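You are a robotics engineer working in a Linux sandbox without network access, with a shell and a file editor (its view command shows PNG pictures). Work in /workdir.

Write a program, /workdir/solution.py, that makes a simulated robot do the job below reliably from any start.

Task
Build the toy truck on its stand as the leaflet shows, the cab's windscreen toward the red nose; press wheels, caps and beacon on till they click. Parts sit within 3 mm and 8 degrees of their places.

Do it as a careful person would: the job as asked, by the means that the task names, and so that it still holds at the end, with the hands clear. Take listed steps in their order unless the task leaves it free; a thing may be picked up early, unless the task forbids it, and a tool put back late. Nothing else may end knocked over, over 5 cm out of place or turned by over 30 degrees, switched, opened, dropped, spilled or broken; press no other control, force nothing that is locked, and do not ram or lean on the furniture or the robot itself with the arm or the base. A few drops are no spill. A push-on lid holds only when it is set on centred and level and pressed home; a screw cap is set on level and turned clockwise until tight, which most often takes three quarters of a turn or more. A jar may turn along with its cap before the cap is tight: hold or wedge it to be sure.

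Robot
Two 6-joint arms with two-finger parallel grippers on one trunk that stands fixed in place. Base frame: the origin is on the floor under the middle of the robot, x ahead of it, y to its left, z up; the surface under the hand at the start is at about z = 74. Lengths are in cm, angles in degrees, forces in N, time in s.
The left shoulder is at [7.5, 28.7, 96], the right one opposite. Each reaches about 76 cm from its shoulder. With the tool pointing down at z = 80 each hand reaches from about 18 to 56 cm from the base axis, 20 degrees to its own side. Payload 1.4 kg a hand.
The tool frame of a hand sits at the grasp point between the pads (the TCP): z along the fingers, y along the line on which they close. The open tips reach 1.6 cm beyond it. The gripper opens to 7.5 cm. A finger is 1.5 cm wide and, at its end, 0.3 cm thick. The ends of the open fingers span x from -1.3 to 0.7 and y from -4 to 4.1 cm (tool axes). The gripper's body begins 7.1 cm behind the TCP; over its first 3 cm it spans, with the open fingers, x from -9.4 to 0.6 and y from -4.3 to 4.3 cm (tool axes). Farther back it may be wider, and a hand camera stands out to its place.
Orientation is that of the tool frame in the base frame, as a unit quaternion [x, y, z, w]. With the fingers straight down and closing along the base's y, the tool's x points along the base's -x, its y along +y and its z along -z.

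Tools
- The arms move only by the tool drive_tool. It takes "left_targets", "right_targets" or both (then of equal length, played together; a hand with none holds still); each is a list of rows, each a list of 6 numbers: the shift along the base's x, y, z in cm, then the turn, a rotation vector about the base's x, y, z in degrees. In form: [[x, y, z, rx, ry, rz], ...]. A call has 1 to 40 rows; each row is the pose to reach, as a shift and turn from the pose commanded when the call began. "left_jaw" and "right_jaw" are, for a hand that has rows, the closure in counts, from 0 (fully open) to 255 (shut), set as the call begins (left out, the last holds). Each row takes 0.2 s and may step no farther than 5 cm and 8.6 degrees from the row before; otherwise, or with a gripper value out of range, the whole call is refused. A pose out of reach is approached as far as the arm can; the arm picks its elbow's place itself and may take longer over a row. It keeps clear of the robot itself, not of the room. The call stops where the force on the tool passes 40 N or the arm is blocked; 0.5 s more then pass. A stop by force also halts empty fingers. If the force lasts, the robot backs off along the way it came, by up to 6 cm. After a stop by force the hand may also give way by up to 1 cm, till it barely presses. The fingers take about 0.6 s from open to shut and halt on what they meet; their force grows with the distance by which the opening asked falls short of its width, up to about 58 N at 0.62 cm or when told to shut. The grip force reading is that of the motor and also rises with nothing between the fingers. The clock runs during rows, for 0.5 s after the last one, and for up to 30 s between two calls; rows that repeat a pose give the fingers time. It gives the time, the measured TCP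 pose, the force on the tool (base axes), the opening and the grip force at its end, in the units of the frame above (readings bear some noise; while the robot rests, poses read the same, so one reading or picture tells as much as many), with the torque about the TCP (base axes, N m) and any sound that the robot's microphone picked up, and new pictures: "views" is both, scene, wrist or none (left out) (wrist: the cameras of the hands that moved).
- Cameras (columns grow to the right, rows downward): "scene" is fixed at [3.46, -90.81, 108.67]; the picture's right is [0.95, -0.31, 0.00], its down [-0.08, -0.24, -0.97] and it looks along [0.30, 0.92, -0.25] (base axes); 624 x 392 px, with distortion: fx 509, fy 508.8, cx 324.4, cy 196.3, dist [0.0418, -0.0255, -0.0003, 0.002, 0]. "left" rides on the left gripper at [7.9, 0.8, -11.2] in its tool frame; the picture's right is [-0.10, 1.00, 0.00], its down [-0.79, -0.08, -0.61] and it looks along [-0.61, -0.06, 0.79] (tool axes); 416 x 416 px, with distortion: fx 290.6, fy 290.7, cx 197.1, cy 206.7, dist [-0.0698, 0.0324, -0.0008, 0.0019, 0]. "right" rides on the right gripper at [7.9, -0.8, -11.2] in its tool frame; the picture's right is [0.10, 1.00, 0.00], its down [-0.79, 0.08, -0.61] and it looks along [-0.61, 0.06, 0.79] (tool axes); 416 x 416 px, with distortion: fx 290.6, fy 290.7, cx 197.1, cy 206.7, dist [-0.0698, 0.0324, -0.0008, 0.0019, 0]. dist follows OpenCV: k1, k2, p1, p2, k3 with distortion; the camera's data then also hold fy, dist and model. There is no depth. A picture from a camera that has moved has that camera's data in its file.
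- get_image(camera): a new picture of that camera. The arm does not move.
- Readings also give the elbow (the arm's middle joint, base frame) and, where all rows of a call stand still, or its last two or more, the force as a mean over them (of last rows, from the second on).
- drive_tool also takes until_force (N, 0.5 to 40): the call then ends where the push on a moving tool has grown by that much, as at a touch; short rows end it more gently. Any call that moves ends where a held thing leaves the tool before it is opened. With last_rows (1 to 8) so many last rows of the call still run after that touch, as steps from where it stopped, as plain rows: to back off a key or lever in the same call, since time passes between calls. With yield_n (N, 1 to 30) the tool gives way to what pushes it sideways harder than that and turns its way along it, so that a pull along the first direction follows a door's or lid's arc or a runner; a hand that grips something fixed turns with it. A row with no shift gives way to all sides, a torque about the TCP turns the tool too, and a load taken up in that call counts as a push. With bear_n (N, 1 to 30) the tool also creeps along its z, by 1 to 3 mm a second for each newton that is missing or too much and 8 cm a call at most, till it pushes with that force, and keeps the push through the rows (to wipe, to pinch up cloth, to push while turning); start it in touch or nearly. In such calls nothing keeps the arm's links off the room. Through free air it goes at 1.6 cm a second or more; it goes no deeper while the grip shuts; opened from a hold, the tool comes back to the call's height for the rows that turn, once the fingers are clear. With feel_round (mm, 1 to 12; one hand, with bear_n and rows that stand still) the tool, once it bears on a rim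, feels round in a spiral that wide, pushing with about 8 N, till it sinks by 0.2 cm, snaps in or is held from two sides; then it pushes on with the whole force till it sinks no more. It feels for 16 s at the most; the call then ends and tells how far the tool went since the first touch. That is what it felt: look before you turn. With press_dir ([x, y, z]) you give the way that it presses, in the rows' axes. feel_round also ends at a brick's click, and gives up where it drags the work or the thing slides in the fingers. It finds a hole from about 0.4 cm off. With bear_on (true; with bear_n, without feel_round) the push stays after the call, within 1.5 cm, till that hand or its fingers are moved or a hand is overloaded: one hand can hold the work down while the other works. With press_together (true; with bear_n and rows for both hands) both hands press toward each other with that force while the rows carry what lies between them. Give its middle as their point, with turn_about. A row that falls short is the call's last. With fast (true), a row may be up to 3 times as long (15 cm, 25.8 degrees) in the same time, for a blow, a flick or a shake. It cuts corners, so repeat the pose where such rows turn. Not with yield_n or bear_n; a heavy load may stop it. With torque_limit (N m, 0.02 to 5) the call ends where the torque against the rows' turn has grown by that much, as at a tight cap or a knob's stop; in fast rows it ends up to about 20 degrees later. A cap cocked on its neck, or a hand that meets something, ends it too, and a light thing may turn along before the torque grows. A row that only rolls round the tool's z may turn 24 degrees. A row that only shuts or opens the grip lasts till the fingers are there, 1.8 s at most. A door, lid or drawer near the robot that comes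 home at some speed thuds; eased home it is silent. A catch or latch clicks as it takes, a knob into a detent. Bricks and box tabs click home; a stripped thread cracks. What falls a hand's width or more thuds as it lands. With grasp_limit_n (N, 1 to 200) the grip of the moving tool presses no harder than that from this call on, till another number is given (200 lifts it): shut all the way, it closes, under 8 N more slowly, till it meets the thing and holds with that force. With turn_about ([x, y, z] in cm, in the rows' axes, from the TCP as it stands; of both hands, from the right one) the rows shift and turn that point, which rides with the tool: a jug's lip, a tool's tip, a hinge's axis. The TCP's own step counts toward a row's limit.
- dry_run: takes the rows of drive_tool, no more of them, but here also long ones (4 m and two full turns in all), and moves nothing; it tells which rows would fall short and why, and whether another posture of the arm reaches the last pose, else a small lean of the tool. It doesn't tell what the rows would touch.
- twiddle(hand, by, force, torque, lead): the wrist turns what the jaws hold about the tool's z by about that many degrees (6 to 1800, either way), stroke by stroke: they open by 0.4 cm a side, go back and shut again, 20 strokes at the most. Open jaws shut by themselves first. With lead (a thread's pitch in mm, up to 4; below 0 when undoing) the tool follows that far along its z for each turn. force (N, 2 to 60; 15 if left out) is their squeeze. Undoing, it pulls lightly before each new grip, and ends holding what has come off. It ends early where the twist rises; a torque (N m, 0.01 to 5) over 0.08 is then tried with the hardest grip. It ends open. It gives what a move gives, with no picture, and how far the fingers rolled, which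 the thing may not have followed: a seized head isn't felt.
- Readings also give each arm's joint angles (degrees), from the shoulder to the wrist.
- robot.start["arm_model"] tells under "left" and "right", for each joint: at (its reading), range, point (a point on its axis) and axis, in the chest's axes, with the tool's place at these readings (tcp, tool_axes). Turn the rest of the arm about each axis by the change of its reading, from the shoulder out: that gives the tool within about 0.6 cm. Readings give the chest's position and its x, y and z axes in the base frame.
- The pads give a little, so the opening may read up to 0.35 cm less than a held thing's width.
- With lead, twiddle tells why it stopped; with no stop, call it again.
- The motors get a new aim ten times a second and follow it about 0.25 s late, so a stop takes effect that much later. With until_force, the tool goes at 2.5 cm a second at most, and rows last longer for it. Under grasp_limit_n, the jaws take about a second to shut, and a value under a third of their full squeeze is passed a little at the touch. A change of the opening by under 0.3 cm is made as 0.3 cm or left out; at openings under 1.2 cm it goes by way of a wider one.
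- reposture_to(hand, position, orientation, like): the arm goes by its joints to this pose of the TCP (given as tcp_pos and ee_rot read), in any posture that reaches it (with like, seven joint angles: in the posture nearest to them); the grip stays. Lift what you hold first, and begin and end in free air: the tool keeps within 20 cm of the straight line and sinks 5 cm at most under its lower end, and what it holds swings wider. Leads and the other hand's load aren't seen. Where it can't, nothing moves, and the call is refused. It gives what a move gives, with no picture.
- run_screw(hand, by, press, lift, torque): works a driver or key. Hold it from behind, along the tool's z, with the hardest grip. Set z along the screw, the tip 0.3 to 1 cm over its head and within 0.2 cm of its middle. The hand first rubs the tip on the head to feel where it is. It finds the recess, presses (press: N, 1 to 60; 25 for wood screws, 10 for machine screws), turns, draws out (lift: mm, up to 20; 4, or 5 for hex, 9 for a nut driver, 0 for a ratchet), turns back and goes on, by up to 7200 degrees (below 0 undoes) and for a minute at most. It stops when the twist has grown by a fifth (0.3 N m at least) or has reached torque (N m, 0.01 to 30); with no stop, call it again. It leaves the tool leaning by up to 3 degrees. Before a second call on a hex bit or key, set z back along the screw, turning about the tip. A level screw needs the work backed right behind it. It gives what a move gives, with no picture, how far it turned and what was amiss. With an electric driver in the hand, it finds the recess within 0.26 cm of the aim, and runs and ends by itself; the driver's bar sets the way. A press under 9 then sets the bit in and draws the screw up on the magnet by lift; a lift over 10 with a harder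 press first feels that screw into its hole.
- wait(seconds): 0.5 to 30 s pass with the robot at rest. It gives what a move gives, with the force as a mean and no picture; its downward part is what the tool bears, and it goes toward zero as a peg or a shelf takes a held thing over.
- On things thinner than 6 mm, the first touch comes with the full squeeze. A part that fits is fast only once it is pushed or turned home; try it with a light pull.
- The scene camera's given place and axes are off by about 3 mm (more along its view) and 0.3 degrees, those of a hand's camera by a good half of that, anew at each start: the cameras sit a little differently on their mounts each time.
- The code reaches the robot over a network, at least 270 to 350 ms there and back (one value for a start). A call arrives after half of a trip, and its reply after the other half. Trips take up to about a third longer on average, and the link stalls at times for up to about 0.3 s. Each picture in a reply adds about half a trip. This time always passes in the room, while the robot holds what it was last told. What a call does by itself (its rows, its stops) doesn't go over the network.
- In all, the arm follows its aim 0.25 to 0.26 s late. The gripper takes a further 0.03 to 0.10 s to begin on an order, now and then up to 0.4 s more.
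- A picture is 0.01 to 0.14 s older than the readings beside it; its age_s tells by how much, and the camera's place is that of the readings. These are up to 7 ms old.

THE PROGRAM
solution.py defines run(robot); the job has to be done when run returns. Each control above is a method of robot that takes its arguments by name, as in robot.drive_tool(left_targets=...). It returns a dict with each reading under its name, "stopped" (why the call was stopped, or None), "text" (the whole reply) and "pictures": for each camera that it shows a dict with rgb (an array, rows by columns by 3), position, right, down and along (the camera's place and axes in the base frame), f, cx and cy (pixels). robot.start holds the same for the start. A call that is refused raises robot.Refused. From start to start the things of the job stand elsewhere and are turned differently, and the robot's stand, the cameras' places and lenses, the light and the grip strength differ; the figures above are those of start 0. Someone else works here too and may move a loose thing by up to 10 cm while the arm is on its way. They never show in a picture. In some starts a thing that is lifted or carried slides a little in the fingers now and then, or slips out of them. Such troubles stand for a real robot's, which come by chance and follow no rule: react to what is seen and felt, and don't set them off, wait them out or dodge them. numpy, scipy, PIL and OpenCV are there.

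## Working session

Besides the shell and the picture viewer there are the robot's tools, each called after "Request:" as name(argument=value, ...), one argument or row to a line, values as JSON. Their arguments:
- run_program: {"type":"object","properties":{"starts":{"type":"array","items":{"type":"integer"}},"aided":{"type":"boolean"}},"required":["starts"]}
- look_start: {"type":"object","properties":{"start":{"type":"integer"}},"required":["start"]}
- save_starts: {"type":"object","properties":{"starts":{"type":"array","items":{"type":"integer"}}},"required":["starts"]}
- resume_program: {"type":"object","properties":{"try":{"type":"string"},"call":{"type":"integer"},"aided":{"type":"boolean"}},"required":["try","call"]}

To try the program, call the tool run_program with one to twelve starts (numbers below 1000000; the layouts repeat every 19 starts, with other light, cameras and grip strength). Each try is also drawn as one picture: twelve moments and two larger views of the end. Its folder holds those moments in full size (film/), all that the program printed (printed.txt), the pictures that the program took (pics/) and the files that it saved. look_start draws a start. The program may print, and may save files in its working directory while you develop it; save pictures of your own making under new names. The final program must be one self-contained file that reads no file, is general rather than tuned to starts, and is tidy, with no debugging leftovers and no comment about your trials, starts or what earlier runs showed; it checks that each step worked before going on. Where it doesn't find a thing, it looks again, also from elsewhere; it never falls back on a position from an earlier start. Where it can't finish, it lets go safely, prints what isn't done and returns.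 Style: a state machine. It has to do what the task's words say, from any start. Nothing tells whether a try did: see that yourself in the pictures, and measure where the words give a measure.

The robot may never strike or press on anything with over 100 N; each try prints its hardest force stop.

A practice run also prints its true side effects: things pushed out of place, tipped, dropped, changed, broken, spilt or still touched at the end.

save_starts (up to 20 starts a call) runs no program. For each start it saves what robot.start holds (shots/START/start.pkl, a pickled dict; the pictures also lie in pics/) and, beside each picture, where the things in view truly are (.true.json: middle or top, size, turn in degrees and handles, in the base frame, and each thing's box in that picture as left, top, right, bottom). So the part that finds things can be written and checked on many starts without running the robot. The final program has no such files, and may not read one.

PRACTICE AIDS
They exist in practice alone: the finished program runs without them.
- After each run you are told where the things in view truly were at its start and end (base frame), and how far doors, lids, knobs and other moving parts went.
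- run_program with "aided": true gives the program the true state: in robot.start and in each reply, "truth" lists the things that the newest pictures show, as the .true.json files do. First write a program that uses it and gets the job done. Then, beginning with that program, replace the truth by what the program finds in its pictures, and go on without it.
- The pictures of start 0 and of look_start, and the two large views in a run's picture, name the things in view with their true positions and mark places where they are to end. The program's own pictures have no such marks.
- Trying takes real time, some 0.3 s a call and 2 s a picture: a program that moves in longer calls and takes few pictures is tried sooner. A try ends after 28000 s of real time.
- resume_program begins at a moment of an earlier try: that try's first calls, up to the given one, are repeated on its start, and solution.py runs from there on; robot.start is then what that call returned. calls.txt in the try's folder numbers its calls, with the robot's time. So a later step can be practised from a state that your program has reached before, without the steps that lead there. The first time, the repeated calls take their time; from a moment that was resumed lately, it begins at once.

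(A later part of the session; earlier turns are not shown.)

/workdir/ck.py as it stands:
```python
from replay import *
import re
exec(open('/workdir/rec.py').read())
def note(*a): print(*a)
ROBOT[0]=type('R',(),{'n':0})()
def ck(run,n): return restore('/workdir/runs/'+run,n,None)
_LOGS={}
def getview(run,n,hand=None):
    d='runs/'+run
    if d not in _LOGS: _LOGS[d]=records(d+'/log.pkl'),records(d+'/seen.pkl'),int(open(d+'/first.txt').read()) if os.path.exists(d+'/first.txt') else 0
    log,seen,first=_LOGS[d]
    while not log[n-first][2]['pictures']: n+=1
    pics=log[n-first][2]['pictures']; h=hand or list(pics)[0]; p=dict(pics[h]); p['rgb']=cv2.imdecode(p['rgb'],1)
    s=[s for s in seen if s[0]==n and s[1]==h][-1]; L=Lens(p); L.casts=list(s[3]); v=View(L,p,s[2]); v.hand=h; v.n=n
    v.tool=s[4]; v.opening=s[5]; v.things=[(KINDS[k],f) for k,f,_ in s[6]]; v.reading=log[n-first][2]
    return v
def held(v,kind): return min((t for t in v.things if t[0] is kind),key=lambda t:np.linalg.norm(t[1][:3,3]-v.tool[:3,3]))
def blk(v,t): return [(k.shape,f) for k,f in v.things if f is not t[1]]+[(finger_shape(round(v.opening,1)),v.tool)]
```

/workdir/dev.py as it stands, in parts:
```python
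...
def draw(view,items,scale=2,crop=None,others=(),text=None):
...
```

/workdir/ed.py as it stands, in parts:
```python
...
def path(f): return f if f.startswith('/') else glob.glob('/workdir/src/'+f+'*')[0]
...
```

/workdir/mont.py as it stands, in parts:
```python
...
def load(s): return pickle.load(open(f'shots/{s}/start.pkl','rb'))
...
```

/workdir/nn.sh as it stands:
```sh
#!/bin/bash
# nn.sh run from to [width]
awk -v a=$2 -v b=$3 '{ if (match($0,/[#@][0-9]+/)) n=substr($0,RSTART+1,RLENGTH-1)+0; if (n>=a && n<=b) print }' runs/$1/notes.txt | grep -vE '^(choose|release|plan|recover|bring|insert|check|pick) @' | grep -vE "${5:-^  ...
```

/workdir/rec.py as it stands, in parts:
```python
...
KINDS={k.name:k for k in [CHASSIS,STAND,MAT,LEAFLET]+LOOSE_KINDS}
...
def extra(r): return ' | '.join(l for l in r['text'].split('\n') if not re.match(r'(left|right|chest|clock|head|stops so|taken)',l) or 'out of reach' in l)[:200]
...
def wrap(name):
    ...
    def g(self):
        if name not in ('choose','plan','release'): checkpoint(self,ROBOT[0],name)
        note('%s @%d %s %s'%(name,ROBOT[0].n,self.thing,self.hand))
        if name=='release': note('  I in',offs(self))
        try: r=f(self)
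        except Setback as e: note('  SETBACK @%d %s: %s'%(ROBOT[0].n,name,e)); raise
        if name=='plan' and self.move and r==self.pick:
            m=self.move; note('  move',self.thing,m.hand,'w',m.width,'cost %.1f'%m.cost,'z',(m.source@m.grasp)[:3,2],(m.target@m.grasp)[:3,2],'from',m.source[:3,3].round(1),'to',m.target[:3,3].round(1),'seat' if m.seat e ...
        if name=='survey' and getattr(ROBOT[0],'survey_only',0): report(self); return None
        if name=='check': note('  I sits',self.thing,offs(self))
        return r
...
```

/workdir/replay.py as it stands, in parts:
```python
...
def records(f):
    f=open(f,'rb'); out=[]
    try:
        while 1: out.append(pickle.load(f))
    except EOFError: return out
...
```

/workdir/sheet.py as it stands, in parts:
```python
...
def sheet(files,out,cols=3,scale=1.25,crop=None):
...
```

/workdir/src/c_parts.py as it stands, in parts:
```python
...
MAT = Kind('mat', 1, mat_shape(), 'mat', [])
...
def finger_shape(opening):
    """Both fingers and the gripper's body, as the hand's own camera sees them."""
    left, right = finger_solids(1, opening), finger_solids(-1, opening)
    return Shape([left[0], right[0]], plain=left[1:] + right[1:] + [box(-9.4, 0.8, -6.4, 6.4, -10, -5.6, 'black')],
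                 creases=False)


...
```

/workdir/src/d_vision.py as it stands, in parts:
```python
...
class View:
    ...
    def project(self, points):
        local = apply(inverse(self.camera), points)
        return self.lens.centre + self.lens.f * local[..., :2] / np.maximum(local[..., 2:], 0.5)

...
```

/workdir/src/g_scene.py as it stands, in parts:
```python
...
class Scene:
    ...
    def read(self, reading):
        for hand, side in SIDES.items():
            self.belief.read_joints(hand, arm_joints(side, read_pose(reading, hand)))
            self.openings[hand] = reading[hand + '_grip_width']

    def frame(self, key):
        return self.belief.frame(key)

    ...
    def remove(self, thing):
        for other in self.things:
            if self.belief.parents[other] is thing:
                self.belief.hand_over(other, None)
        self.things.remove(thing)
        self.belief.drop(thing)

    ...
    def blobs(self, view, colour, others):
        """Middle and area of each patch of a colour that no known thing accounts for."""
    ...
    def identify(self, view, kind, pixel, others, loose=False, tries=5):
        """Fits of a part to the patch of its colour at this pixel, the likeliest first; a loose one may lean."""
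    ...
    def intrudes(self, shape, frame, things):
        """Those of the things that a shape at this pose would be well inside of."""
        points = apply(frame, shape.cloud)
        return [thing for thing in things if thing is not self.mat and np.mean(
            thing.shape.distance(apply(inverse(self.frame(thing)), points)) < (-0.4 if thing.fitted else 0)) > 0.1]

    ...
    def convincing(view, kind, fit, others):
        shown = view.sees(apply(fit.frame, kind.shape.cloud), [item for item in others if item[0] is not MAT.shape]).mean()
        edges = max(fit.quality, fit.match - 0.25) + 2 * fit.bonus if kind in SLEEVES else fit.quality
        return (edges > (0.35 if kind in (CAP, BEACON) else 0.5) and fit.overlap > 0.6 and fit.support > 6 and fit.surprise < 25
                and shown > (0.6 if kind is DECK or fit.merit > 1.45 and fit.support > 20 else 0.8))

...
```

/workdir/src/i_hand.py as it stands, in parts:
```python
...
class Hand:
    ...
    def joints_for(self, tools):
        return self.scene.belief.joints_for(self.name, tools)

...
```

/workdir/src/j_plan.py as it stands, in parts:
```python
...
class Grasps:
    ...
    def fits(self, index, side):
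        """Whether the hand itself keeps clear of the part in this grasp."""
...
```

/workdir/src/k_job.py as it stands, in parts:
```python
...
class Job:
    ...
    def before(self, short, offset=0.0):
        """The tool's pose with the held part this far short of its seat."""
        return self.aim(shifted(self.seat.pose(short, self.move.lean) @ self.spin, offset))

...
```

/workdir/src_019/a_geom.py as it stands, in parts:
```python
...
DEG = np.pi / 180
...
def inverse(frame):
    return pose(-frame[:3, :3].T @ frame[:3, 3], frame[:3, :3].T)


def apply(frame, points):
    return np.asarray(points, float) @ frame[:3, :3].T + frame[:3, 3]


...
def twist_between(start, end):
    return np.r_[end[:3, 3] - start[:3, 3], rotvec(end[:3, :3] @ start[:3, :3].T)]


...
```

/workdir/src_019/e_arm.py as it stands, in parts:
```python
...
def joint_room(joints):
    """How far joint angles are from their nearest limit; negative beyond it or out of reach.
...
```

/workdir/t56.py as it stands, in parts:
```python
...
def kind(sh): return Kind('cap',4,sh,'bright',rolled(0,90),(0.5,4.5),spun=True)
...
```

```bash
cd /workdir; export OMP_NUM_THREADS=1 OPENBLAS_NUM_THREADS=1; ./nn.sh 020_start9 314 358 170 '^$' | sed -E 's/(sta|spa|dec|cap|cab|bat|bea):[^ ]* ?//g' | head -64; python3 show.py 020_start9 4 1.3 90,60,340,310 +316 +322 +340 341 +342 343 +347 347
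```

```text
 #314 r cha:46,81/64/1 mot:50,80/27/1 whe:34,61/4/0! whe:61,89/28/1 
 #315 r cha:55,89/81/1 mot:25,91/6/0 mot:38,96/14/0 mot:50,82/27/0 whe:34,61/6/0 whe:47,81/10/3 whe:64,92/36/1 
 #316 r cha:57,82/52/7 mot:62,81/26/1 mot:53,75/34/2 whe:80,99/14/1 whe:55,91/28/0
 #317 r cha:46,71/54/6 mot:54,82/15/4 mot:49,69/26/5 mot:57,88/31/1 whe:71,91/9/0 whe:64,82/7/6 whe:37,96/5/0!
 #318 r cha:45,69/56/5 mot:53,78/15/1 mot:51,74/26/2 mot:58,91/31/1 whe:55,89/7/0 whe:75,96/12/3 whe:36,96/3/0!
 #319 r cha:48,72/56/4 mot:59,83/18/2 mot:48,72/26/0 mot:55,86/31/1 whe:72,97/10/0 whe:87,100/10/0 whe:37,95/5/0!
 #320 r cha:48,72/56/7 mot:62,86/20/4 mot:43,73/24/1 mot:56,87/31/1 whe:66,98/9/0 whe:79,94/10/0 whe:37,95/6/0
 #321 r cha:52,75/60/6 mot:58,81/18/0 mot:48,73/26/0 mot:57,86/32/0 whe:74,98/10/0 whe:79,95/9/0 whe:39,95/6/0
 #322 r cha:46,69/52/8 mot:57,81/17/1 mot:55,76/29/0 mot:58,88/32/1 whe:51,78/6/0 whe:80,98/12/1 whe:35,91/4/0!
 #323 r cha:47,69/53/9 mot:58,83/17/3 mot:51,75/27/1 mot:61,89/33/1 whe:57,94/7/0 whe:77,98/12/0 whe:42,96/4/0!
 SETBACK @323 insert: the wheel does not line up with its place
put_down @324 wheel right
 #325 r cha:50,87/72/6 mot:26,91/3/0! mot:31,66/17/1 whe:31,55/5/0! whe:42,80/4/0! whe:64,91/37/0 
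 I adv #326 off [21.11 0.89 -20.53] ang 88.9 F [0. -3. -1.] w 4.06 
 #328 r cha:50,86/69/5 mot:32,61/17/1 whe:29,69/2/0! whe:63,93/39/0 
study @328 wheel right
 #329 r whe:60,82/34/1 
 move wheel right w 4.2 cost 9.3 z [0.02 0.57 -0.82] [0.58 0.4 -0.71] from [42.4 -21. 77.2] to [63.2 -0. 78.1] seat
 #330 r cha:51,86/74/4 mot:70,80/8/0 mot:37,63/20/1 whe:58,89/37/0 
 #331 r cha:51,90/56/2 mot:34,58/10/0! whe:59,96/36/1 
 I jaws #333 4.06 56.5 
 #334 r cha:42,79/53/3 mot:35,57/20/1! whe:72,95/35/1 
 #335 r cha:52,88/76/2 mot:18,90/3/0! mot:61,91/10/0 mot:34,64/18/0 whe:31,51/5/0! whe:62,90/12/1 whe:66,97/39/0 
 #336 r cha:54,79/49/3 mot:68,85/30/2 mot:59,79/39/1 whe:79,100/15/0 whe:60,92/34/0
 #337 r cha:54,79/64/2 mot:53,78/15/2 mot:47,73/25/1 mot:61,90/34/0 whe:61,98/8/0 whe:79,93/11/2 whe:41,99/5/0!
 #338 r cha:54,80/63/3 mot:55,79/16/0 mot:52,72/28/0 mot:59,87/33/0 whe:61,90/8/0 whe:82,98/11/0 whe:39,99/5/0!
 #339 r cha:54,82/60/2 mot:59,79/18/0 mot:49,73/26/0 mot:60,87/34/0 whe:75,99/10/0 whe:69,88/8/0 whe:35,98/5/0!
 I mouth wheel #339 off [-0.03 -0.04 1.25] ang 0.2 F [1. 1. -2.] w 4.06 
 #340 r cha:57,83/70/3 mot:62,81/23/2 mot:57,81/32/2 mot:64,95/37/9 whe:59,91/8/0 whe:76,98/12/1 whe:34,96/6/0
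 I adv #340 off [0.1 -0.15 0.68] ang 1.9 F [2. -2. -5.] w 4.06 
 I adv #341 off [-0.05 -0.41 1.36] ang 0.2 F [3. -1. -4.] w 4.06 
 #342 r cha:57,84/67/0 mot:59,78/20/1 mot:66,93/36/3 mot:67,94/37/4 whe:64,98/9/0 whe:75,97/11/1 whe:38,99/5/0!
 #343 r NOGRID cha:3,16/3/2! mot:4,15/1/6! mot:8,22/3/9! mot:3,15/1/2! whe:1,14/0/0! whe:3,31/0/1! whe:37,77/9/0
 SETBACK @343 insert: the motor may have left its place
put_down @344 wheel right
 #345 r cha:53,88/75/0 mot:29,96/2/0! mot:9,25/5/1! whe:27,45/4/0! whe:69,95/39/0 
 I adv #346 off [21.06 1.31 -20.85] ang 87.7 F [0. -5. 1.] w 4.06 
 #348 r cha:53,84/74/0 mot:9,24/4/1! whe:62,93/38/0 
study @348 wheel right
 #349 r whe:62,79/35/1 
 move wheel right w 4.2 cost 10.1 z [0.03 0.71 -0.71] [0.69 0.18 -0.7] from [42.2 -21. 77.2] to [63.1 0. 78.1] seat
 #350 r cha:49,86/82/0 mot:45,92/19/0 mot:40,92/14/0 mot:10,20/5/1! whe:42,74/10/0 whe:55,73/16/1 whe:57,91/35/0 
 #351 r cha:40,82/66/0 mot:21,83/5/0! mot:28,92/7/0 mot:20,49/10/2! whe:26,81/4/0! whe:39,70/3/0! whe:56,91/24/0 
 I jaws #353 4.08 57.1 
 #354 r cha:38,81/65/0 mot:50,91/17/1 mot:50,94/16/1 mot:21,61/10/1 whe:24,78/3/0! whe:47,59/10/0 whe:48,86/18/0 
 #355 r cha:46,82/81/0 mot:40,92/15/0 mot:46,98/14/0 mot:8,20/4/0! whe:27,82/6/0 whe:60,86/27/0 whe:59,89/33/0 
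 #356 r cha:54,82/55/1 mot:53,80/8/0 mot:69,84/21/2 mot:11,18/9/9! whe:99,100/8/0 whe:53,89/25/0
 relocate #356 motor cha:54,82/55/1 mot:53,80/8/0 mot:69,84/21/2 mot:55,95/45/3 whe:99,100/8/0 whe:53,89/25/0
 SETBACK @356 bring: the motor may have left its place
put_down @357 wheel right
 #358 r cha:45,83/78/0 mot:44,88/16/0 mot:43,100/13/0 mot:61,84/34/2 whe:26,82/5/0! whe:55,77/19/0 whe:61,90/33/0 
```

View /workdir/v/a.png

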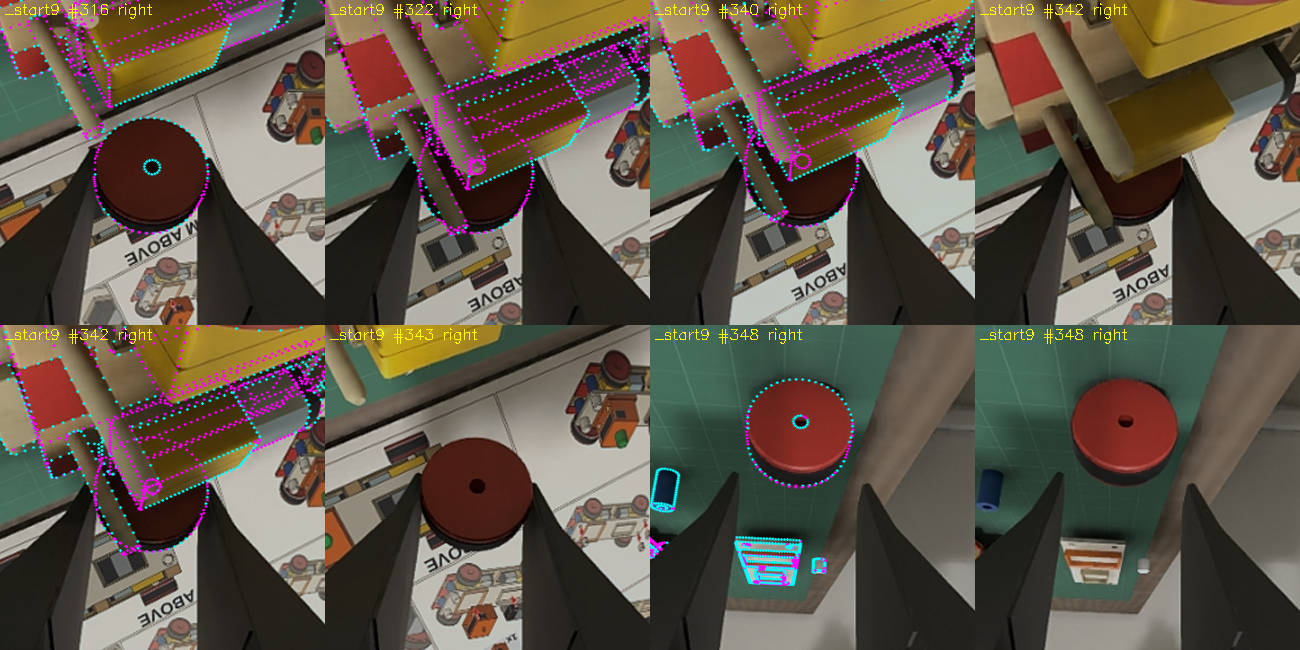

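```bash
cd /workdir; export OMP_NUM_THREADS=1 OPENBLAS_NUM_THREADS=1; cat src/e_arm.py; sed -n '/def joints_for/,$p' src/f_belief.py; cat > t64.py <<'E'
from ck import *
import sys
run=sys.argv[1]; log=records('runs/'+run+'/log.pkl')
for n in map(int,sys.argv[2:]):
    name,kw,r=log[n]; h='left' if 'left_targets' in kw else 'right'
    print(n,np.array(kw[h+'_targets']).round(1).tolist()[:14],r[h+'_joint angles'],r[h+'_tcp_pos'],r['stopped'],extra(r))
E
python3 t64.py 020_start9 340 341 342 343
```

```text
# ---------------------------------------------------------------- the arms

SIDES = {'left': 1, 'right': -1}
DOWN = np.diag([-1.0, 1.0, -1.0])
SHOULDER = np.array([6.0, 30.0, 96.0])
SHOULDER_OUT, UPPER_ARM, FOREARM, ELBOW_OUT, WRIST_LINK = 2.0, 26.4, 24.5, 6.0, 7.41
WRIST_TO_TCP = np.array([4.4, 0.0, 16.62])
JOINT_RANGE = np.array([[-148, 173], [-88, 118], [24, 175], [-88, 88], [2, 178], [-118, 118]]) * DEG


def axis_turns(axis, angles):
    """Rotations about one of the three axes, for any number of angles."""
    angles = np.asarray(angles, float)
    result = np.zeros(angles.shape + (3, 3))
    i, j = (axis + 1) % 3, (axis + 2) % 3
    result[..., axis, axis] = 1
    result[..., i, i] = result[..., j, j] = np.cos(angles)
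    result[..., j, i] = np.sin(angles)
    result[..., i, j] = -result[..., j, i]
    return result


def arm_chain(side, joints):
    """For joint angles (..., 6): a point on each joint's axis, the axes, and the tool's pose."""
    joints = np.asarray(joints, float)
    links = [(SHOULDER * [1, side, 1], 2, -side, 0), ([SHOULDER_OUT, 0, 0], 1, 1, 0), ([0, 0, UPPER_ARM], 1, 1, 0),
             ([-ELBOW_OUT, 0, FOREARM], 1, 1, 0), ([0, 0, WRIST_LINK], 0, -side, np.pi / 2), ([0, 0, 0], 2, -side, 0)]
    place, rotation = np.zeros(joints.shape[:-1] + (3,)), np.eye(3)
    points, axes = [], []
    for index, (offset, axis, sense, zero) in enumerate(links):
        place = place + rotation @ np.asarray(offset, float)
        rotation = rotation @ axis_turns(axis, sense * (joints[..., index] - zero))
        points.append(place)
        axes.append(sense * rotation[..., axis])
    tool = np.zeros(joints.shape[:-1] + (4, 4))
    tool[..., :3, :3], tool[..., :3, 3], tool[..., 3, 3] = rotation, place + rotation @ WRIST_TO_TCP, 1
    return np.stack(points, axis=-2), np.stack(axes, axis=-2), tool


def arm_joints(side, tools):
    """Joint angles for tool poses (..., 4, 4); not a number where the arm is too short."""
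    rotation = tools[..., :3, :3]
    wrist = tools[..., :3, 3] - rotation @ WRIST_TO_TCP - SHOULDER * [1, side, 1]
    heading = np.arctan2(wrist[..., 1], wrist[..., 0])
    local = axis_turns(2, -heading) @ rotation
    pitch = np.arctan2(local[..., 0, 2], local[..., 2, 2]) % (2 * np.pi)
    local = axis_turns(1, -pitch) @ local
    out = np.hypot(wrist[..., 0], wrist[..., 1]) - SHOULDER_OUT - WRIST_LINK * np.sin(pitch)
    up = wrist[..., 2] - WRIST_LINK * np.cos(pitch)
    lower = np.hypot(FOREARM, ELBOW_OUT)
    cosine = (out ** 2 + up ** 2 - UPPER_ARM ** 2 - lower ** 2) / (2 * UPPER_ARM * lower)
    bend = np.arccos(np.where(np.abs(cosine) <= 1, cosine, np.nan))
    shoulder = np.arctan2(out, up) - np.arctan2(lower * np.sin(bend), UPPER_ARM + lower * np.cos(bend))
    elbow = bend + np.arctan2(ELBOW_OUT, FOREARM)
    return np.stack([-side * heading, shoulder, elbow, pitch - shoulder - elbow,
                     np.pi / 2 - side * np.arctan2(-local[..., 1, 2], local[..., 2, 2]),
                     -side * np.arctan2(-local[..., 0, 1], local[..., 0, 0])], axis=-1)


def joint_room(joints):
    """How far joint angles are from their nearest limit; negative beyond it or out of reach.

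    A nearly straight elbow turns far for little way, so there 6 degrees stand for each cm of reach that is left.
    """
    room = np.minimum(joints - JOINT_RANGE[:, 0], JOINT_RANGE[:, 1] - joints).min(axis=-1)
    straight = np.arctan2(ELBOW_OUT, FOREARM)
    left = (UPPER_ARM + FOREARM) * (np.cos((JOINT_RANGE[2, 0] - straight) / 2) - np.cos((joints[..., 2] - straight) / 2))
    return np.nan_to_num(np.minimum(room, 6 * DEG * left), nan=-1.0)


def joint_loads(side, joints):
    """The arm's own weight as a torque (N m) on each joint."""
    points, axes, tool = arm_chain(side, joints)
    loads = np.zeros(np.shape(joints))
    centres = [(points[..., k, :] + points[..., k + 1, :]) / 2 for k in (1, 2, 3)]
    centres += [tool[..., :3, 3] + tool[..., :3, :3] @ [-4.4, 0, back] for back in (-15, -8)]
    for link, (mass, centre) in enumerate(zip((1.3, 1.0, 0.45, 0.4, 0.7), centres), start=2):
        arms = centre[..., None, :] - points[..., :link, :]
        loads[..., :link] += 0.0981 * mass * (np.cross(arms, -EZ) * axes[..., :link, :]).sum(axis=-1)
    return loads
    def joints_for(self, hand, tools):
        """The joint readings at which the tool truly has these poses."""
        true = arm_joints(SIDES[hand], inverse(self.arm_base(hand)) @ tools)
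        return true - self.joint_errors(hand, true - self.joint_errors(hand, true))

    def joints_near(self, hand, tool):
        """The joint readings for a pose in free air; if the arm is too short, the tool leans back toward the shoulder."""
        axis = unit(np.cross(tool[:3, 3] - SHOULDER * [1, SIDES[hand], 1], EZ))
        leans = np.arange(0, 31, 2) * DEG
        joints = self.joints_for(hand, np.array([pose(tool[:3, 3], turn(axis, lean) @ tool[:3, :3]) for lean in leans]))
        return joints[(np.minimum(joint_room(joints), 3 * DEG) - 0.2 * leans).argmax()]

    def frame(self, key):
        if key is None:
            return np.eye(4)
        if key in SIDES:
            return self.tool_at(key, self.joints[key])
        return self.frame(self.parents[key]) @ self.values[key]

    def linearised(self, key):
        """A pose in the room, and how its twist follows from the filter's state."""
        gain = np.zeros((6, len(self.covariance)))
        if key is None:
            return np.eye(4), gain
        if key in SIDES:
            joints, base = self.joints[key], self.arm_base(key)
            points, axes, tool = arm_chain(SIDES[key], joints + self.joint_errors(key, joints))
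            points, axes, tool = apply(base, points), axes @ base[:3, :3].T, base @ tool
            turns = np.c_[np.cross(axes, tool[:3, 3] - points), axes].T
            gain[:, self.slots[key]] = np.c_[carry(tool[:3, 3] - self.PIVOT), turns,
                                             turns * joint_loads(SIDES[key], joints), turns]
            return tool, gain
        parent, gain = self.linearised(self.parents[key])
        frame = parent @ self.values[key]
        gain = carry(frame[:3, 3] - parent[:3, 3]) @ gain
        gain[:, self.slots[key]] += np.kron(np.eye(2), parent[:3, :3])
        return frame, gain

    def relative(self, key, other):
        """A pose in the room, and how it moves with the state against another one."""
        frame, gain = self.linearised(key)
        base, base_gain = self.linearised(other)
        return frame, base, gain - carry(frame[:3, 3] - base[:3, 3]) @ base_gain

    def doubt(self, key, other):
        """Covariance, in base axes, of one pose as seen from another."""
        gain = self.relative(key, other)[2]
        return gain @ self.covariance @ gain.T

    def hand_over(self, key, parent):
        """From now on the thing keeps its place against this parent."""
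        frame, base, gain = self.relative(key, parent)
        gain = np.kron(np.eye(2), base[:3, :3].T) @ gain
        slot, shared = self.slots[key], gain @ self.covariance
        own = shared @ gain.T
        self.covariance[slot, :], self.covariance[:, slot] = shared, shared.T
        self.covariance[slot, slot] = own
        self.values[key], self.parents[key] = inverse(base) @ frame, parent

    def absorb(self, key, other, anchor, frame, information, pull, alone=False):
        """Takes in a finding: with the other at the anchor, the thing would lie about at this frame.

        The finding's log likelihood is pull . t - t . information . t / 2 for a twist t of the frame.
        With alone, no estimate but the thing's own is changed.
        """
        before, step = dict(self.values), np.zeros(len(self.covariance))
        for _ in range(3):
            now, base, gain = self.relative(key, other)
            motion = anchor @ inverse(base)
            gain = np.kron(np.eye(2), motion[:3, :3]) @ gain
            error = twist_between(frame, motion @ now) - gain @ step
            shared = self.covariance @ gain.T
            weight = shared @ np.linalg.inv(np.eye(6) + information @ gain @ shared)
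            last, step = step, weight @ (pull - information @ error)
            for name, slot in self.slots.items():
                self.values[name] = before[name] + step[slot] if name in SIDES else twisted(before[name], step[slot])
            if np.abs(gain @ (step - last)).max() < 0.01:
                break
        learnt = weight @ information @ shared.T
        if alone:
            self.values = {**before, key: self.values[key]}
            kept = np.ones(len(learnt), bool)
            kept[self.slots[key]] = False
            learnt[np.ix_(kept, kept)] = 0
        self.covariance -= learnt
        self.covariance = (self.covariance + self.covariance.T) / 2
340 [[-0.2, -0.0, -0.0, -0.0, 0.0, -0.0], [-0.4, -0.0, -0.0, -0.1, 0.1, 0.0], [-0.7, -0.1, -0.1, -0.1, 0.1, 0.1], [-0.9, -0.1, -0.1, -0.1, 0.1, 0.1], [-0.9, -0.1, -0.1, -0.1, 0.1, 0.1]] [23.7, 72.7, 0.0, 43.7, 22.3, 83.3, 34.7] [63.48, 0.05, 78.22] None 
341 [[0.6, 0.1, 0.2, 0.0, -1.5, 0.3], [1.0, 0.1, 0.1, -0.1, -2.3, 0.6], [1.0, 0.1, 0.1, -0.1, -2.3, 0.6]] [23.6, 74.2, 0.0, 40.7, 22.6, 83.4, 33.9] [64.24, 0.2, 78.5] None 
342 [[0.5, -0.2, 0.0, -0.0, -0.0, -0.0], [0.2, -0.1, 0.0, -0.0, -0.0, -0.0], [-0.1, -0.1, -0.0, -0.0, -0.0, -0.0], [-0.3, -0.0, -0.0, -0.0, -0.0, -0.0], [-0.3, -0.0, -0.0, -0.0, -0.0, -0.0]] [23.7, 73.6, 0.0, 42.7, 21.4, 83.4, 33.7] [63.91, 0.13, 78.04] None 
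343 [[0.3, -0.1, -0.1, -0.1, 3.7, 0.1], [0.3, -0.1, -0.1, -0.0, 3.7, 0.1], [0.3, -0.1, -0.1, -0.0, 3.7, 0.1], [0.2, -0.1, -0.1, -0.0, 3.7, 0.1], [0.2, -0.1, -0.1, -0.0, 3.7, 0.1]] [23.0, 81.7, 0.0, 24.7, 34.9, 82.0, 33.8] [64.1, -0.12, 77.96] None 
```

```bash
cd /workdir; export OMP_NUM_THREADS=1 OPENBLAS_NUM_THREADS=1; grep -E "^(check|choose|recover|study|put_down) @3(4[3-9]|5[0-9]|6[0-2])|verdict #3[4-6]" runs/020_start9/notes.txt | head -20; for s in 0 1 2 3 4 5 6 7 8 9 10 11 12 13 14 15 16 17 18; do python3 - <<E
import json,glob
f=sorted(glob.glob('shots/$s/pics/*scene*.true.json')+glob.glob('shots/$s/*scene*.true.json'))
d=json.load(open(f[0])); t=d['things'] if isinstance(d,dict) else d
print($s,[(x['name'][:7],[round(v) for v in (x.get('centre') or x.get('middle') or x.get('top'))[:2]]) for x in t if 'deck' in x['name'] or 'chas' in x['name']],end='; ')
E
done; grep -h "SETBACK.*reach" runs/020_start*/notes.txt | wc -l;  grep "SETBACK.*reach" runs/020_start*/notes.txt | cut -c1-120
```

```text
recover @343 wheel right
put_down @344 wheel right
study @348 wheel right
recover @356 wheel right
put_down @357 wheel right
study @361 wheel right
0 [('truck d', [29, -4])]; 1 [('truck d', [34, -14])]; 2 [('truck d', [24, -8])]; 3 [('truck d', [24, 2])]; 4 [('truck d', [29, -8])]; 5 [('truck d', [39, 2])]; 6 [('truck d', [39, 6])]; 7 [('truck d', [24, 2])]; 8 [('truck d', [34, -4])]; 9 [('truck d', [44, 6])]; 10 [('truck d', [29, -8])]; 11 [('truck d', [39, 6])]; 12 [('truck d', [34, -4])]; 13 [('truck d', [34, 6])]; 14 [('truck d', [34, -8])]; 15 [('truck d', [34, -8])]; 16 [('truck d', [39, 2])]; 17 [('truck d', [39, -4])]; 18 [('truck d', [29, -8])]; 7
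runs/020_start10/notes.txt:  SETBACK @352 insert: the right hand cannot reach that far
runs/020_start10/notes.txt:  SETBACK @423 insert: the right hand cannot reach that far
runs/020_start11/notes.txt:  SETBACK @231 insert: the left hand cannot reach that far
runs/020_start14/notes.txt:  SETBACK @484 insert: the right hand cannot reach that far
runs/020_start5/notes.txt:  SETBACK @227 insert: the left hand cannot reach that far
runs/020_start9/notes.txt:  SETBACK @371 insert: the right hand cannot reach that far
runs/020_start9/notes.txt:  SETBACK @384 insert: the right hand cannot reach that far
```

```bash
cd /workdir; export OMP_NUM_THREADS=1 OPENBLAS_NUM_THREADS=1; cat > t65.py <<'E'
from ck import *
import sys,glob
for a in sys.argv[1:]:
    run,n=a.split(':'); run=run.replace('_','_start'); n=int(n)
    ns=sorted(int(os.path.basename(f)[:-4]) for f in glob.glob('runs/'+run+'/ck/*.pkl') if 'maps' not in f)
    m=max(k for k in ns if k<=n); job,st=ck(run,m); h=job.hand
    plan=job.move.target@job.move.grasp
    print(a,m,st,job.thing,h,'cost %.1f'%job.move.cost)
    for nm,T in (('plan',plan),('aim',job.before(job.seat.short)),('mouth',job.before(job.seat.stroke+0.3)),('runup',job.before(job.seat.stroke+1.0))):
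        j=h.joints_for(T); print('  ',nm,(j/DEG).round(0),'room %.1f'%(joint_room(j)/DEG),'dev',(twist_between(plan,T)[3:]/DEG).round(1))
E
python3 t65.py 020_10:352 020_10:423 020_11:231 020_14:484 020_5:227 020_9:371
```

```text
020_10:352 352 recover spacer right cost 0.0
   plan [38. 58. 54. 64. 88. 28.] room 17.3 dev [0. 0. 0.]
   aim [37. 77. 17. 89. 85. 26.] room -6.7 dev [-2.2  8.4 -0. ]
   mouth [nan nan nan nan nan nan] room -57.3 dev [-2.2  8.4 -0. ]
   runup [nan nan nan nan nan nan] room -57.3 dev [-2.2  8.4 -0. ]
020_10:423 423 put_down cap right cost 1.0
   plan [-30.  35. 111.  30.  88.  60.] room 57.9 dev [0. 0. 0.]
   aim [ 8. 73. 34. 94. 72. 32.] room -6.1 dev [25.3 17.2 61.5]
   mouth [ 8. 73. 33. 96. 72. 32.] room -7.9 dev [25.3 17.2 61.5]
   runup [ 8. 73. 31. 97. 72. 32.] room -9.4 dev [25.3 17.2 61.5]
020_11:231 231 recover wheel left cost 2.1
   plan [13. 66. 48. 48. 77. 19.] room 12.5 dev [0. 0. 0.]
   aim [nan nan nan nan nan nan] room -57.3 dev [-0.4 15.7 -4.9]
   mouth [nan nan nan nan nan nan] room -57.3 dev [-0.4 15.7 -4.9]
   runup [nan nan nan nan nan nan] room -57.3 dev [-0.4 15.7 -4.9]
020_14:484 484 put_down cap right cost 0.9
   plan [51. 54. 72. 50. 89.  9.] room 37.7 dev [0. 0. 0.]
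   aim [nan nan nan nan nan nan] room -57.3 dev [ -2.5  28.5 -69.7]
   mouth [nan nan nan nan nan nan] room -57.3 dev [ -2.5  28.5 -69.7]
   runup [nan nan nan nan nan nan] room -57.3 dev [ -2.5  28.5 -69.7]
020_5:227 227 recover wheel left cost 3.0
   plan [19. 62. 57. 36. 81. 23.] room 19.8 dev [0. 0. 0.]
   aim [nan nan nan nan nan nan] room -57.3 dev [-0.2  9.3 -2.6]
   mouth [nan nan nan nan nan nan] room -57.3 dev [-0.2  9.3 -2.6]
   runup [nan nan nan nan nan nan] room -57.3 dev [-0.2  9.3 -2.6]
020_9:371 371 recover wheel right cost 9.0
   plan [ 29.  68.  52.  18. 100.  26.] room 15.5 dev [0. 0. 0.]
   aim [nan nan nan nan nan nan] room -57.3 dev [-0.7 12.4  3.2]
   mouth [nan nan nan nan nan nan] room -57.3 dev [-0.7 12.4  3.2]
   runup [nan nan nan nan nan nan] room -57.3 dev [-0.7 12.4  3.2]
```

```bash
cd /workdir; export OMP_NUM_THREADS=1 OPENBLAS_NUM_THREADS=1; cat > t66.py <<'E'
from ck import *
import sys
run=sys.argv[1]; P=np.array(eval(sys.argv[2]),float); lo,hi=int(sys.argv[3]),int(sys.argv[4])
seen=records('runs/'+run+'/seen.pkl'); out=[]
for s in seen:
    if lo<=s[0]<=hi:
        q=apply(inverse(s[2]),P)
        if q[2]>0 and abs(q[0]/q[2])<0.62 and -0.65<q[1]/q[2]<0.0 and np.linalg.norm(q)<36: out.append((s[0],s[1][0],round(np.linalg.norm(q))))
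print(out)
E
python3 t66.py 020_start18 56.6,19,75.6 0 308; grep -E "^(search|study|finish)" runs/020_start18/notes.txt | tr '\n' ';' | cut -c1-700
```

```text
[(21, 'l', 36), (22, 'l', 30), (26, 'l', 23), (27, 'l', 23), (28, 'l', 23), (29, 'l', 23), (30, 'l', 23), (31, 'l', 23), (32, 'l', 23), (33, 'l', 23), (34, 'l', 23), (35, 'l', 23), (37, 'l', 24), (38, 'l', 24), (41, 'l', 24), (42, 'l', 24), (66, 'l', 29), (67, 'l', 29), (70, 'l', 29), (71, 'l', 29), (126, 'l', 23), (127, 'l', 18), (128, 'l', 18), (129, 'l', 31), (135, 'l', 27), (136, 'l', 21), (137, 'l', 22), (142, 'r', 33), (145, 'l', 26), (159, 'l', 23), (160, 'l', 18), (161, 'l', 18), (182, 'l', 25), (183, 'l', 19), (184, 'l', 19), (204, 'l', 22), (205, 'l', 21), (206, 'l', 21), (207, 'l', 24), (208, 'l', 19), (209, 'l', 19), (210, 'l', 25), (211, 'l', 20), (212, 'l', 20), (229, 'l', 26), (233, 'l', 25), (244, 'l', 23), (245, 'l', 18), (246, 'l', 18), (247, 'l', 25), (248, 'l', 20), (249, 'l', 20), (278, 'l', 24), (279, 'l', 19), (280, 'l', 19), (287, 'l', 27), (288, 'l', 21), (289, 'l', 22)]
study @35 motor left;study @46 motor left;study @63 motor right;study @75 motor left;study @96 motor right;study @108 motor left;search @124 motor right;search @128 motor left;search @131 motor left;search @134 motor left;search @137 motor left;search @157 motor right;search @161 motor left;search @180 motor right;search @184 motor left;search @188 motor right;search @193 motor left;search @198 motor left;study @203 motor left;search @206 motor left;search @209 motor left;search @212 motor left;search @217 motor left;search @220 motor left;search @242 motor right;search @246 motor left;search @249 motor left;search @253 motor right;search @258 motor left;search @276 motor right;search @280 m
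```

```bash
cd /workdir; export OMP_NUM_THREADS=1 OPENBLAS_NUM_THREADS=1; python3 show.py 020_start18 3 1 - 26 126 127 128 204 +206
```

```text
(no output)
```

View /workdir/v/a.png

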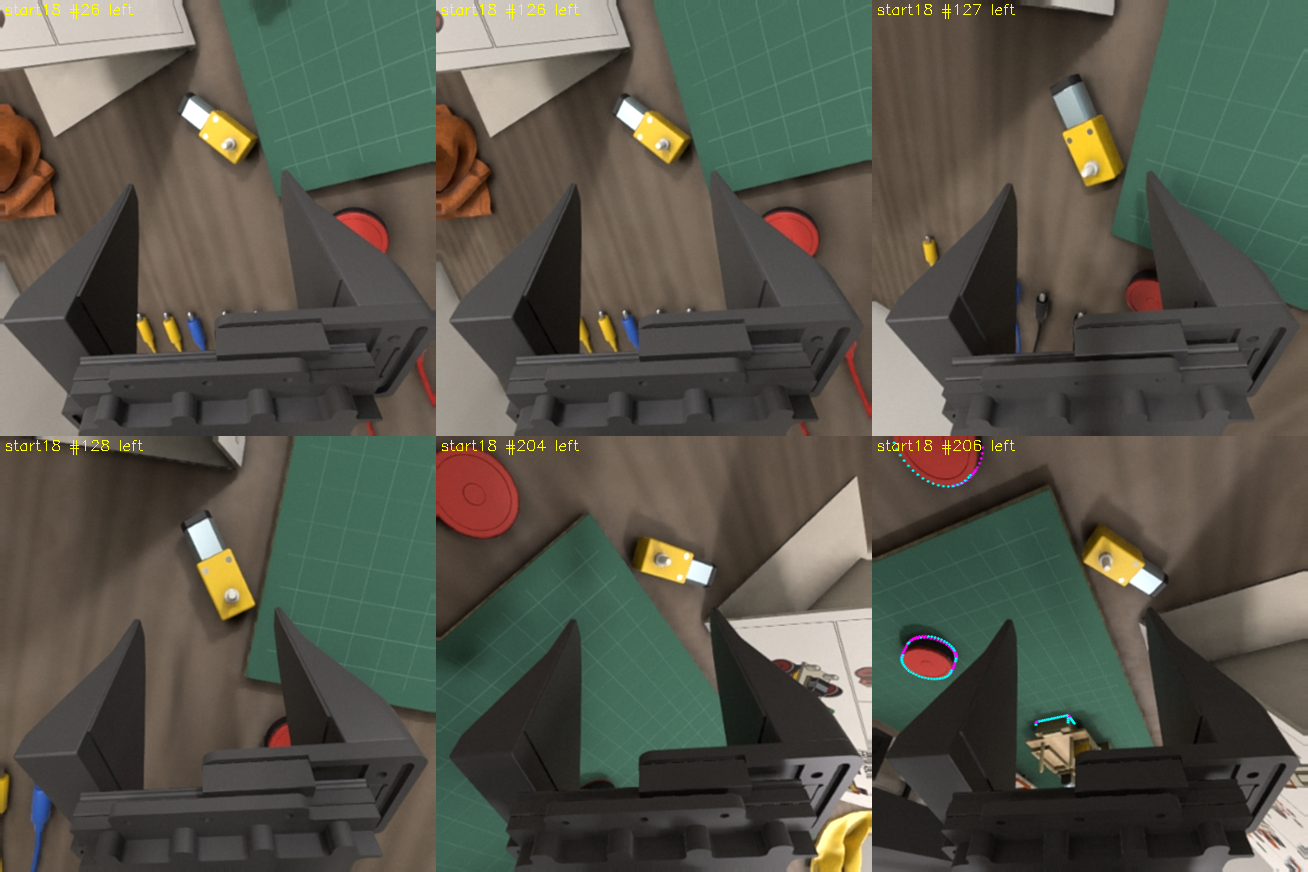

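```bash
cd /workdir; export OMP_NUM_THREADS=1 OPENBLAS_NUM_THREADS=1; cat > t67.py <<'E'
from ck import *
import sys,glob
run=sys.argv[1]; kind=KINDS[sys.argv[2]]; P=np.array(eval(sys.argv[3]),float)
ns=sorted(int(os.path.basename(f)[:-4]) for f in glob.glob('runs/'+run+'/ck/*.pkl') if 'maps' not in f)
ims=[]
for n in map(int,sys.argv[4:]):
    job,st=ck(run,max(k for k in ns if k<=n)); sc=job.scene; v=getview(run,n); sc.read(v.reading)
    for t in list(sc.things):
        if t.kind is kind and np.linalg.norm(sc.frame(t)[:3,3]-P)<3: sc.remove(t)
    others=[(k.shape,f) for k,f in v.things if np.linalg.norm(f[:3,3]-P)>2.5]+[(finger_shape(round(v.opening,1)),v.tool)]
    bl=sc.blobs(v,kind.colour,[o for o in others if o[0] is not MAT.shape]); px=min(bl,key=lambda b:np.linalg.norm(b[0]-v.project(P)))[0]
    for loose in (False,True):
        t0=time.time(); fits=sc.identify(v,kind,px,others,loose=loose)
        for f in fits[:2]:
            print(n,loose,'q %.2f m %.2f ov %.2f sur %.0f merit %.2f'%(f.quality,f.match,f.overlap,f.surprise,f.merit),f.frame[:3,3].round(1),f.frame[2,:3].round(2),sc.convincing(v,kind,f,others),[str(t) for t in sc.intrudes(kind.shape,f.frame,sc.things)],'%.1fs'%(time.time()-t0))
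    if fits: ims.append(draw(v,[(kind.shape,fits[0].frame)],2.2,[int(px[0]-70),int(px[1]-70),int(px[0]+70),int(px[1]+70)] if (px>70).all() else None))
sheet(ims,'v/a.png',4,1)
E
python3 t67.py 020_start18 motor 56.6,19,75.6 26 127 128 204; sed -n '/^class Patch/,$p' src/d_vision.py
```

```text
26 False q 0.65 m 0.81 ov 0.91 sur 5 merit 1.50 [56.8 18.6 74.9] [-0.03 -0.02  1.  ] True [] 0.2s
26 False q 0.65 m 0.76 ov 0.90 sur 6 merit 1.48 [57.  18.6 74.8] [-0.01  0.57 -0.82] False [] 0.2s
26 True q 0.64 m 0.83 ov 0.91 sur 2 merit 1.45 [56.8 18.6 75.1] [-0.03  0.54 -0.84] True [] 0.2s
26 True q 0.56 m 0.72 ov 0.90 sur 0 merit 1.38 [56.7 18.7 75.2] [-0.14 -0.03  0.99] False [] 0.2s
127 False q 0.76 m 0.97 ov 0.94 sur 1 merit 1.62 [56.9 18.6 74.8] [-0.   -0.04  1.  ] False ['leaflet'] 0.2s
127 False q 0.62 m 0.78 ov 0.94 sur 3 merit 1.47 [56.7 18.5 75.3] [-0.01  0.75 -0.66] False ['leaflet'] 0.2s
127 True q 0.76 m 0.97 ov 0.94 sur 1 merit 1.62 [56.9 18.6 74.8] [-0.   -0.04  1.  ] False ['leaflet'] 0.1s
127 True q 0.62 m 0.78 ov 0.94 sur 3 merit 1.47 [56.7 18.5 75.3] [-0.01  0.75 -0.66] False ['leaflet'] 0.1s
128 False q 0.78 m 0.88 ov 0.92 sur 9 merit 1.54 [56.7 18.5 75.1] [-0.05 -0.13 -0.99] False ['leaflet'] 0.2s
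128 False q 0.51 m 0.66 ov 0.86 sur 1 merit 1.35 [56.4 19.3 75.2] [-0. -0.  1.] False ['leaflet'] 0.2s
128 True q 0.78 m 0.88 ov 0.92 sur 9 merit 1.54 [56.7 18.5 75.1] [-0.05 -0.13 -0.99] False ['leaflet'] 0.1s
128 True q 0.51 m 0.67 ov 0.86 sur 1 merit 1.28 [56.3 19.3 75.1] [ 0.04 -0.01  1.  ] False ['leaflet'] 0.1s
class Patch:
    """The part of a picture round a pixel that has the colours of one kind of part."""

    def __init__(self, view, kind, pixel, others):
        self.view, self.kind, self.shape = view, kind, kind.shape
        radius = 1.7 * kind.shape.radius * view.lens.f / np.linalg.norm(view.on_level(pixel, MAT_LEVEL + 1) - view.camera[:3, 3])
        pixel = np.clip(pixel, 0, np.array(view.lens.size) - 1)
        self.corner = np.maximum(np.round(pixel - radius - 4), 0).astype(int)
        window = tuple(slice(low, int(middle + radius + 5)) for low, middle in zip(self.corner[::-1], pixel[::-1]))
        self.clear = view.lens.inside[window].astype(np.uint8)
        for shape, frame in others:
            if shape.radius < 20 or shape is LEAFLET.shape and kind.colour == 'bright':
                silhouette(view, shape, frame, self.clear, 0, self.corner)
        self.own = np.max([view.share(colour)[window] for colour in kind.colours], axis=0) * self.clear
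        key = ((view.share(kind.colour)[window] > 0.5) * self.clear).astype(np.uint8)
        count, labels, stats, middles = cv2.connectedComponentsWithStats(key)
        apart = np.linalg.norm(middles[1:] + self.corner - pixel, axis=1) - np.sqrt(stats[1:, cv2.CC_STAT_AREA])
        self.key = labels == (1 + apart.argmin() if count > 1 else -1)
        self.pixels = np.moveaxis(np.mgrid[:self.clear.shape[0], :self.clear.shape[1]][::-1], 0, -1) + self.corner
        self.near = (np.linalg.norm(self.pixels - pixel, axis=-1) < 0.84 * radius) & (self.clear > 0)
        self.rgb = np.dstack([view.rgb[window], self.own * (0 if kind.colour == 'bright' else 200)])

    def overlap(self, frame):
        """How well the shape at this pose covers the patch, and the patch fills it (0 to 1)."""
        mask = np.zeros(self.clear.shape, np.uint8)
        silhouette(self.view, self.shape, frame, mask, 1, self.corner)
        mask = (mask & self.clear) > 0
        return self.own[mask].sum() / (mask.sum() + (self.key & ~mask).sum() + 1)

    def shading(self, frame):
        """The share of the variation round the pixel that a softly lit sleeve at this pose explains."""
        back, planes = inverse(frame), self.shape.solids[0].planes
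        eye, rays = apply(back, self.view.camera[:3, 3]), self.view.rays(self.pixels) @ back[:3, :3].T
        rates = rays @ planes[:, :3].T
        crossings = -(planes[:, :3] @ eye + planes[:, 3]) / np.where(np.abs(rates) < 1e-9, 1e-9, rates)
        entries = np.where(rates < 0, crossings, 0)
        depths = entries.max(axis=-1, keepdims=True)
        hit = depths < np.where(rates >= 0, crossings, 999).min(axis=-1, keepdims=True)
        hole = np.linalg.norm((eye + depths * rays)[..., :2], axis=-1) < 0.26
        terms = hit * np.dstack([hit, planes[entries.argmax(axis=-1), :3], hole])
        terms, rgb = cv2.GaussianBlur(terms.astype(np.float32), (0, 0), 0.8)[self.near], self.rgb[self.near]
        if len(rgb) < 50:
            return 0.0
        terms, rgb = terms - terms.mean(axis=0), rgb - rgb.mean(axis=0)
        damping = np.diag([1, *[1 + 0.01 * hit.sum()] * 3, 1])
        rest = rgb - terms @ np.linalg.solve(terms.T @ terms + damping, terms.T @ rgb)
        return 1 - (rest ** 2).sum() / ((rgb ** 2).sum() + 1)

    def rate(self, fit):
        """Gives a fit its merit. A small sleeve's outline says little about how it lies, so its shading counts too."""
        fit.overlap = self.overlap(fit.frame)
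        fit.bonus = self.shading(fit.frame) - 0.85 if self.kind in SLEEVES else 0
        fit.merit = fit.quality + fit.overlap + 5 * fit.bonus
        return fit.merit

    def filling(self, frame):
        """The share of what shows of the shape at this pose that has its colours."""
        mask = np.zeros(self.clear.shape, np.uint8)
        silhouette(self.view, self.shape, frame, mask, 1, self.corner)
        mask = (mask & self.clear) > 0
        return (self.own[mask].sum() + 20) / (mask.sum() + 20)Traceback (most recent call last):
  File "/workdir/t67.py", line 11, in <module>
    bl=sc.blobs(v,kind.colour,[o for o in others if o[0] is not MAT.shape]); px=min(bl,key=lambda b:np.linalg.norm(b[0]-v.project(P)))[0]
                                                                                ~~~^^^^^^^^^^^^^^^^^^^^^^^^^^^^^^^^^^^^^^^^^^^^^^^^^^^
ValueError: min() iterable argument is empty
```

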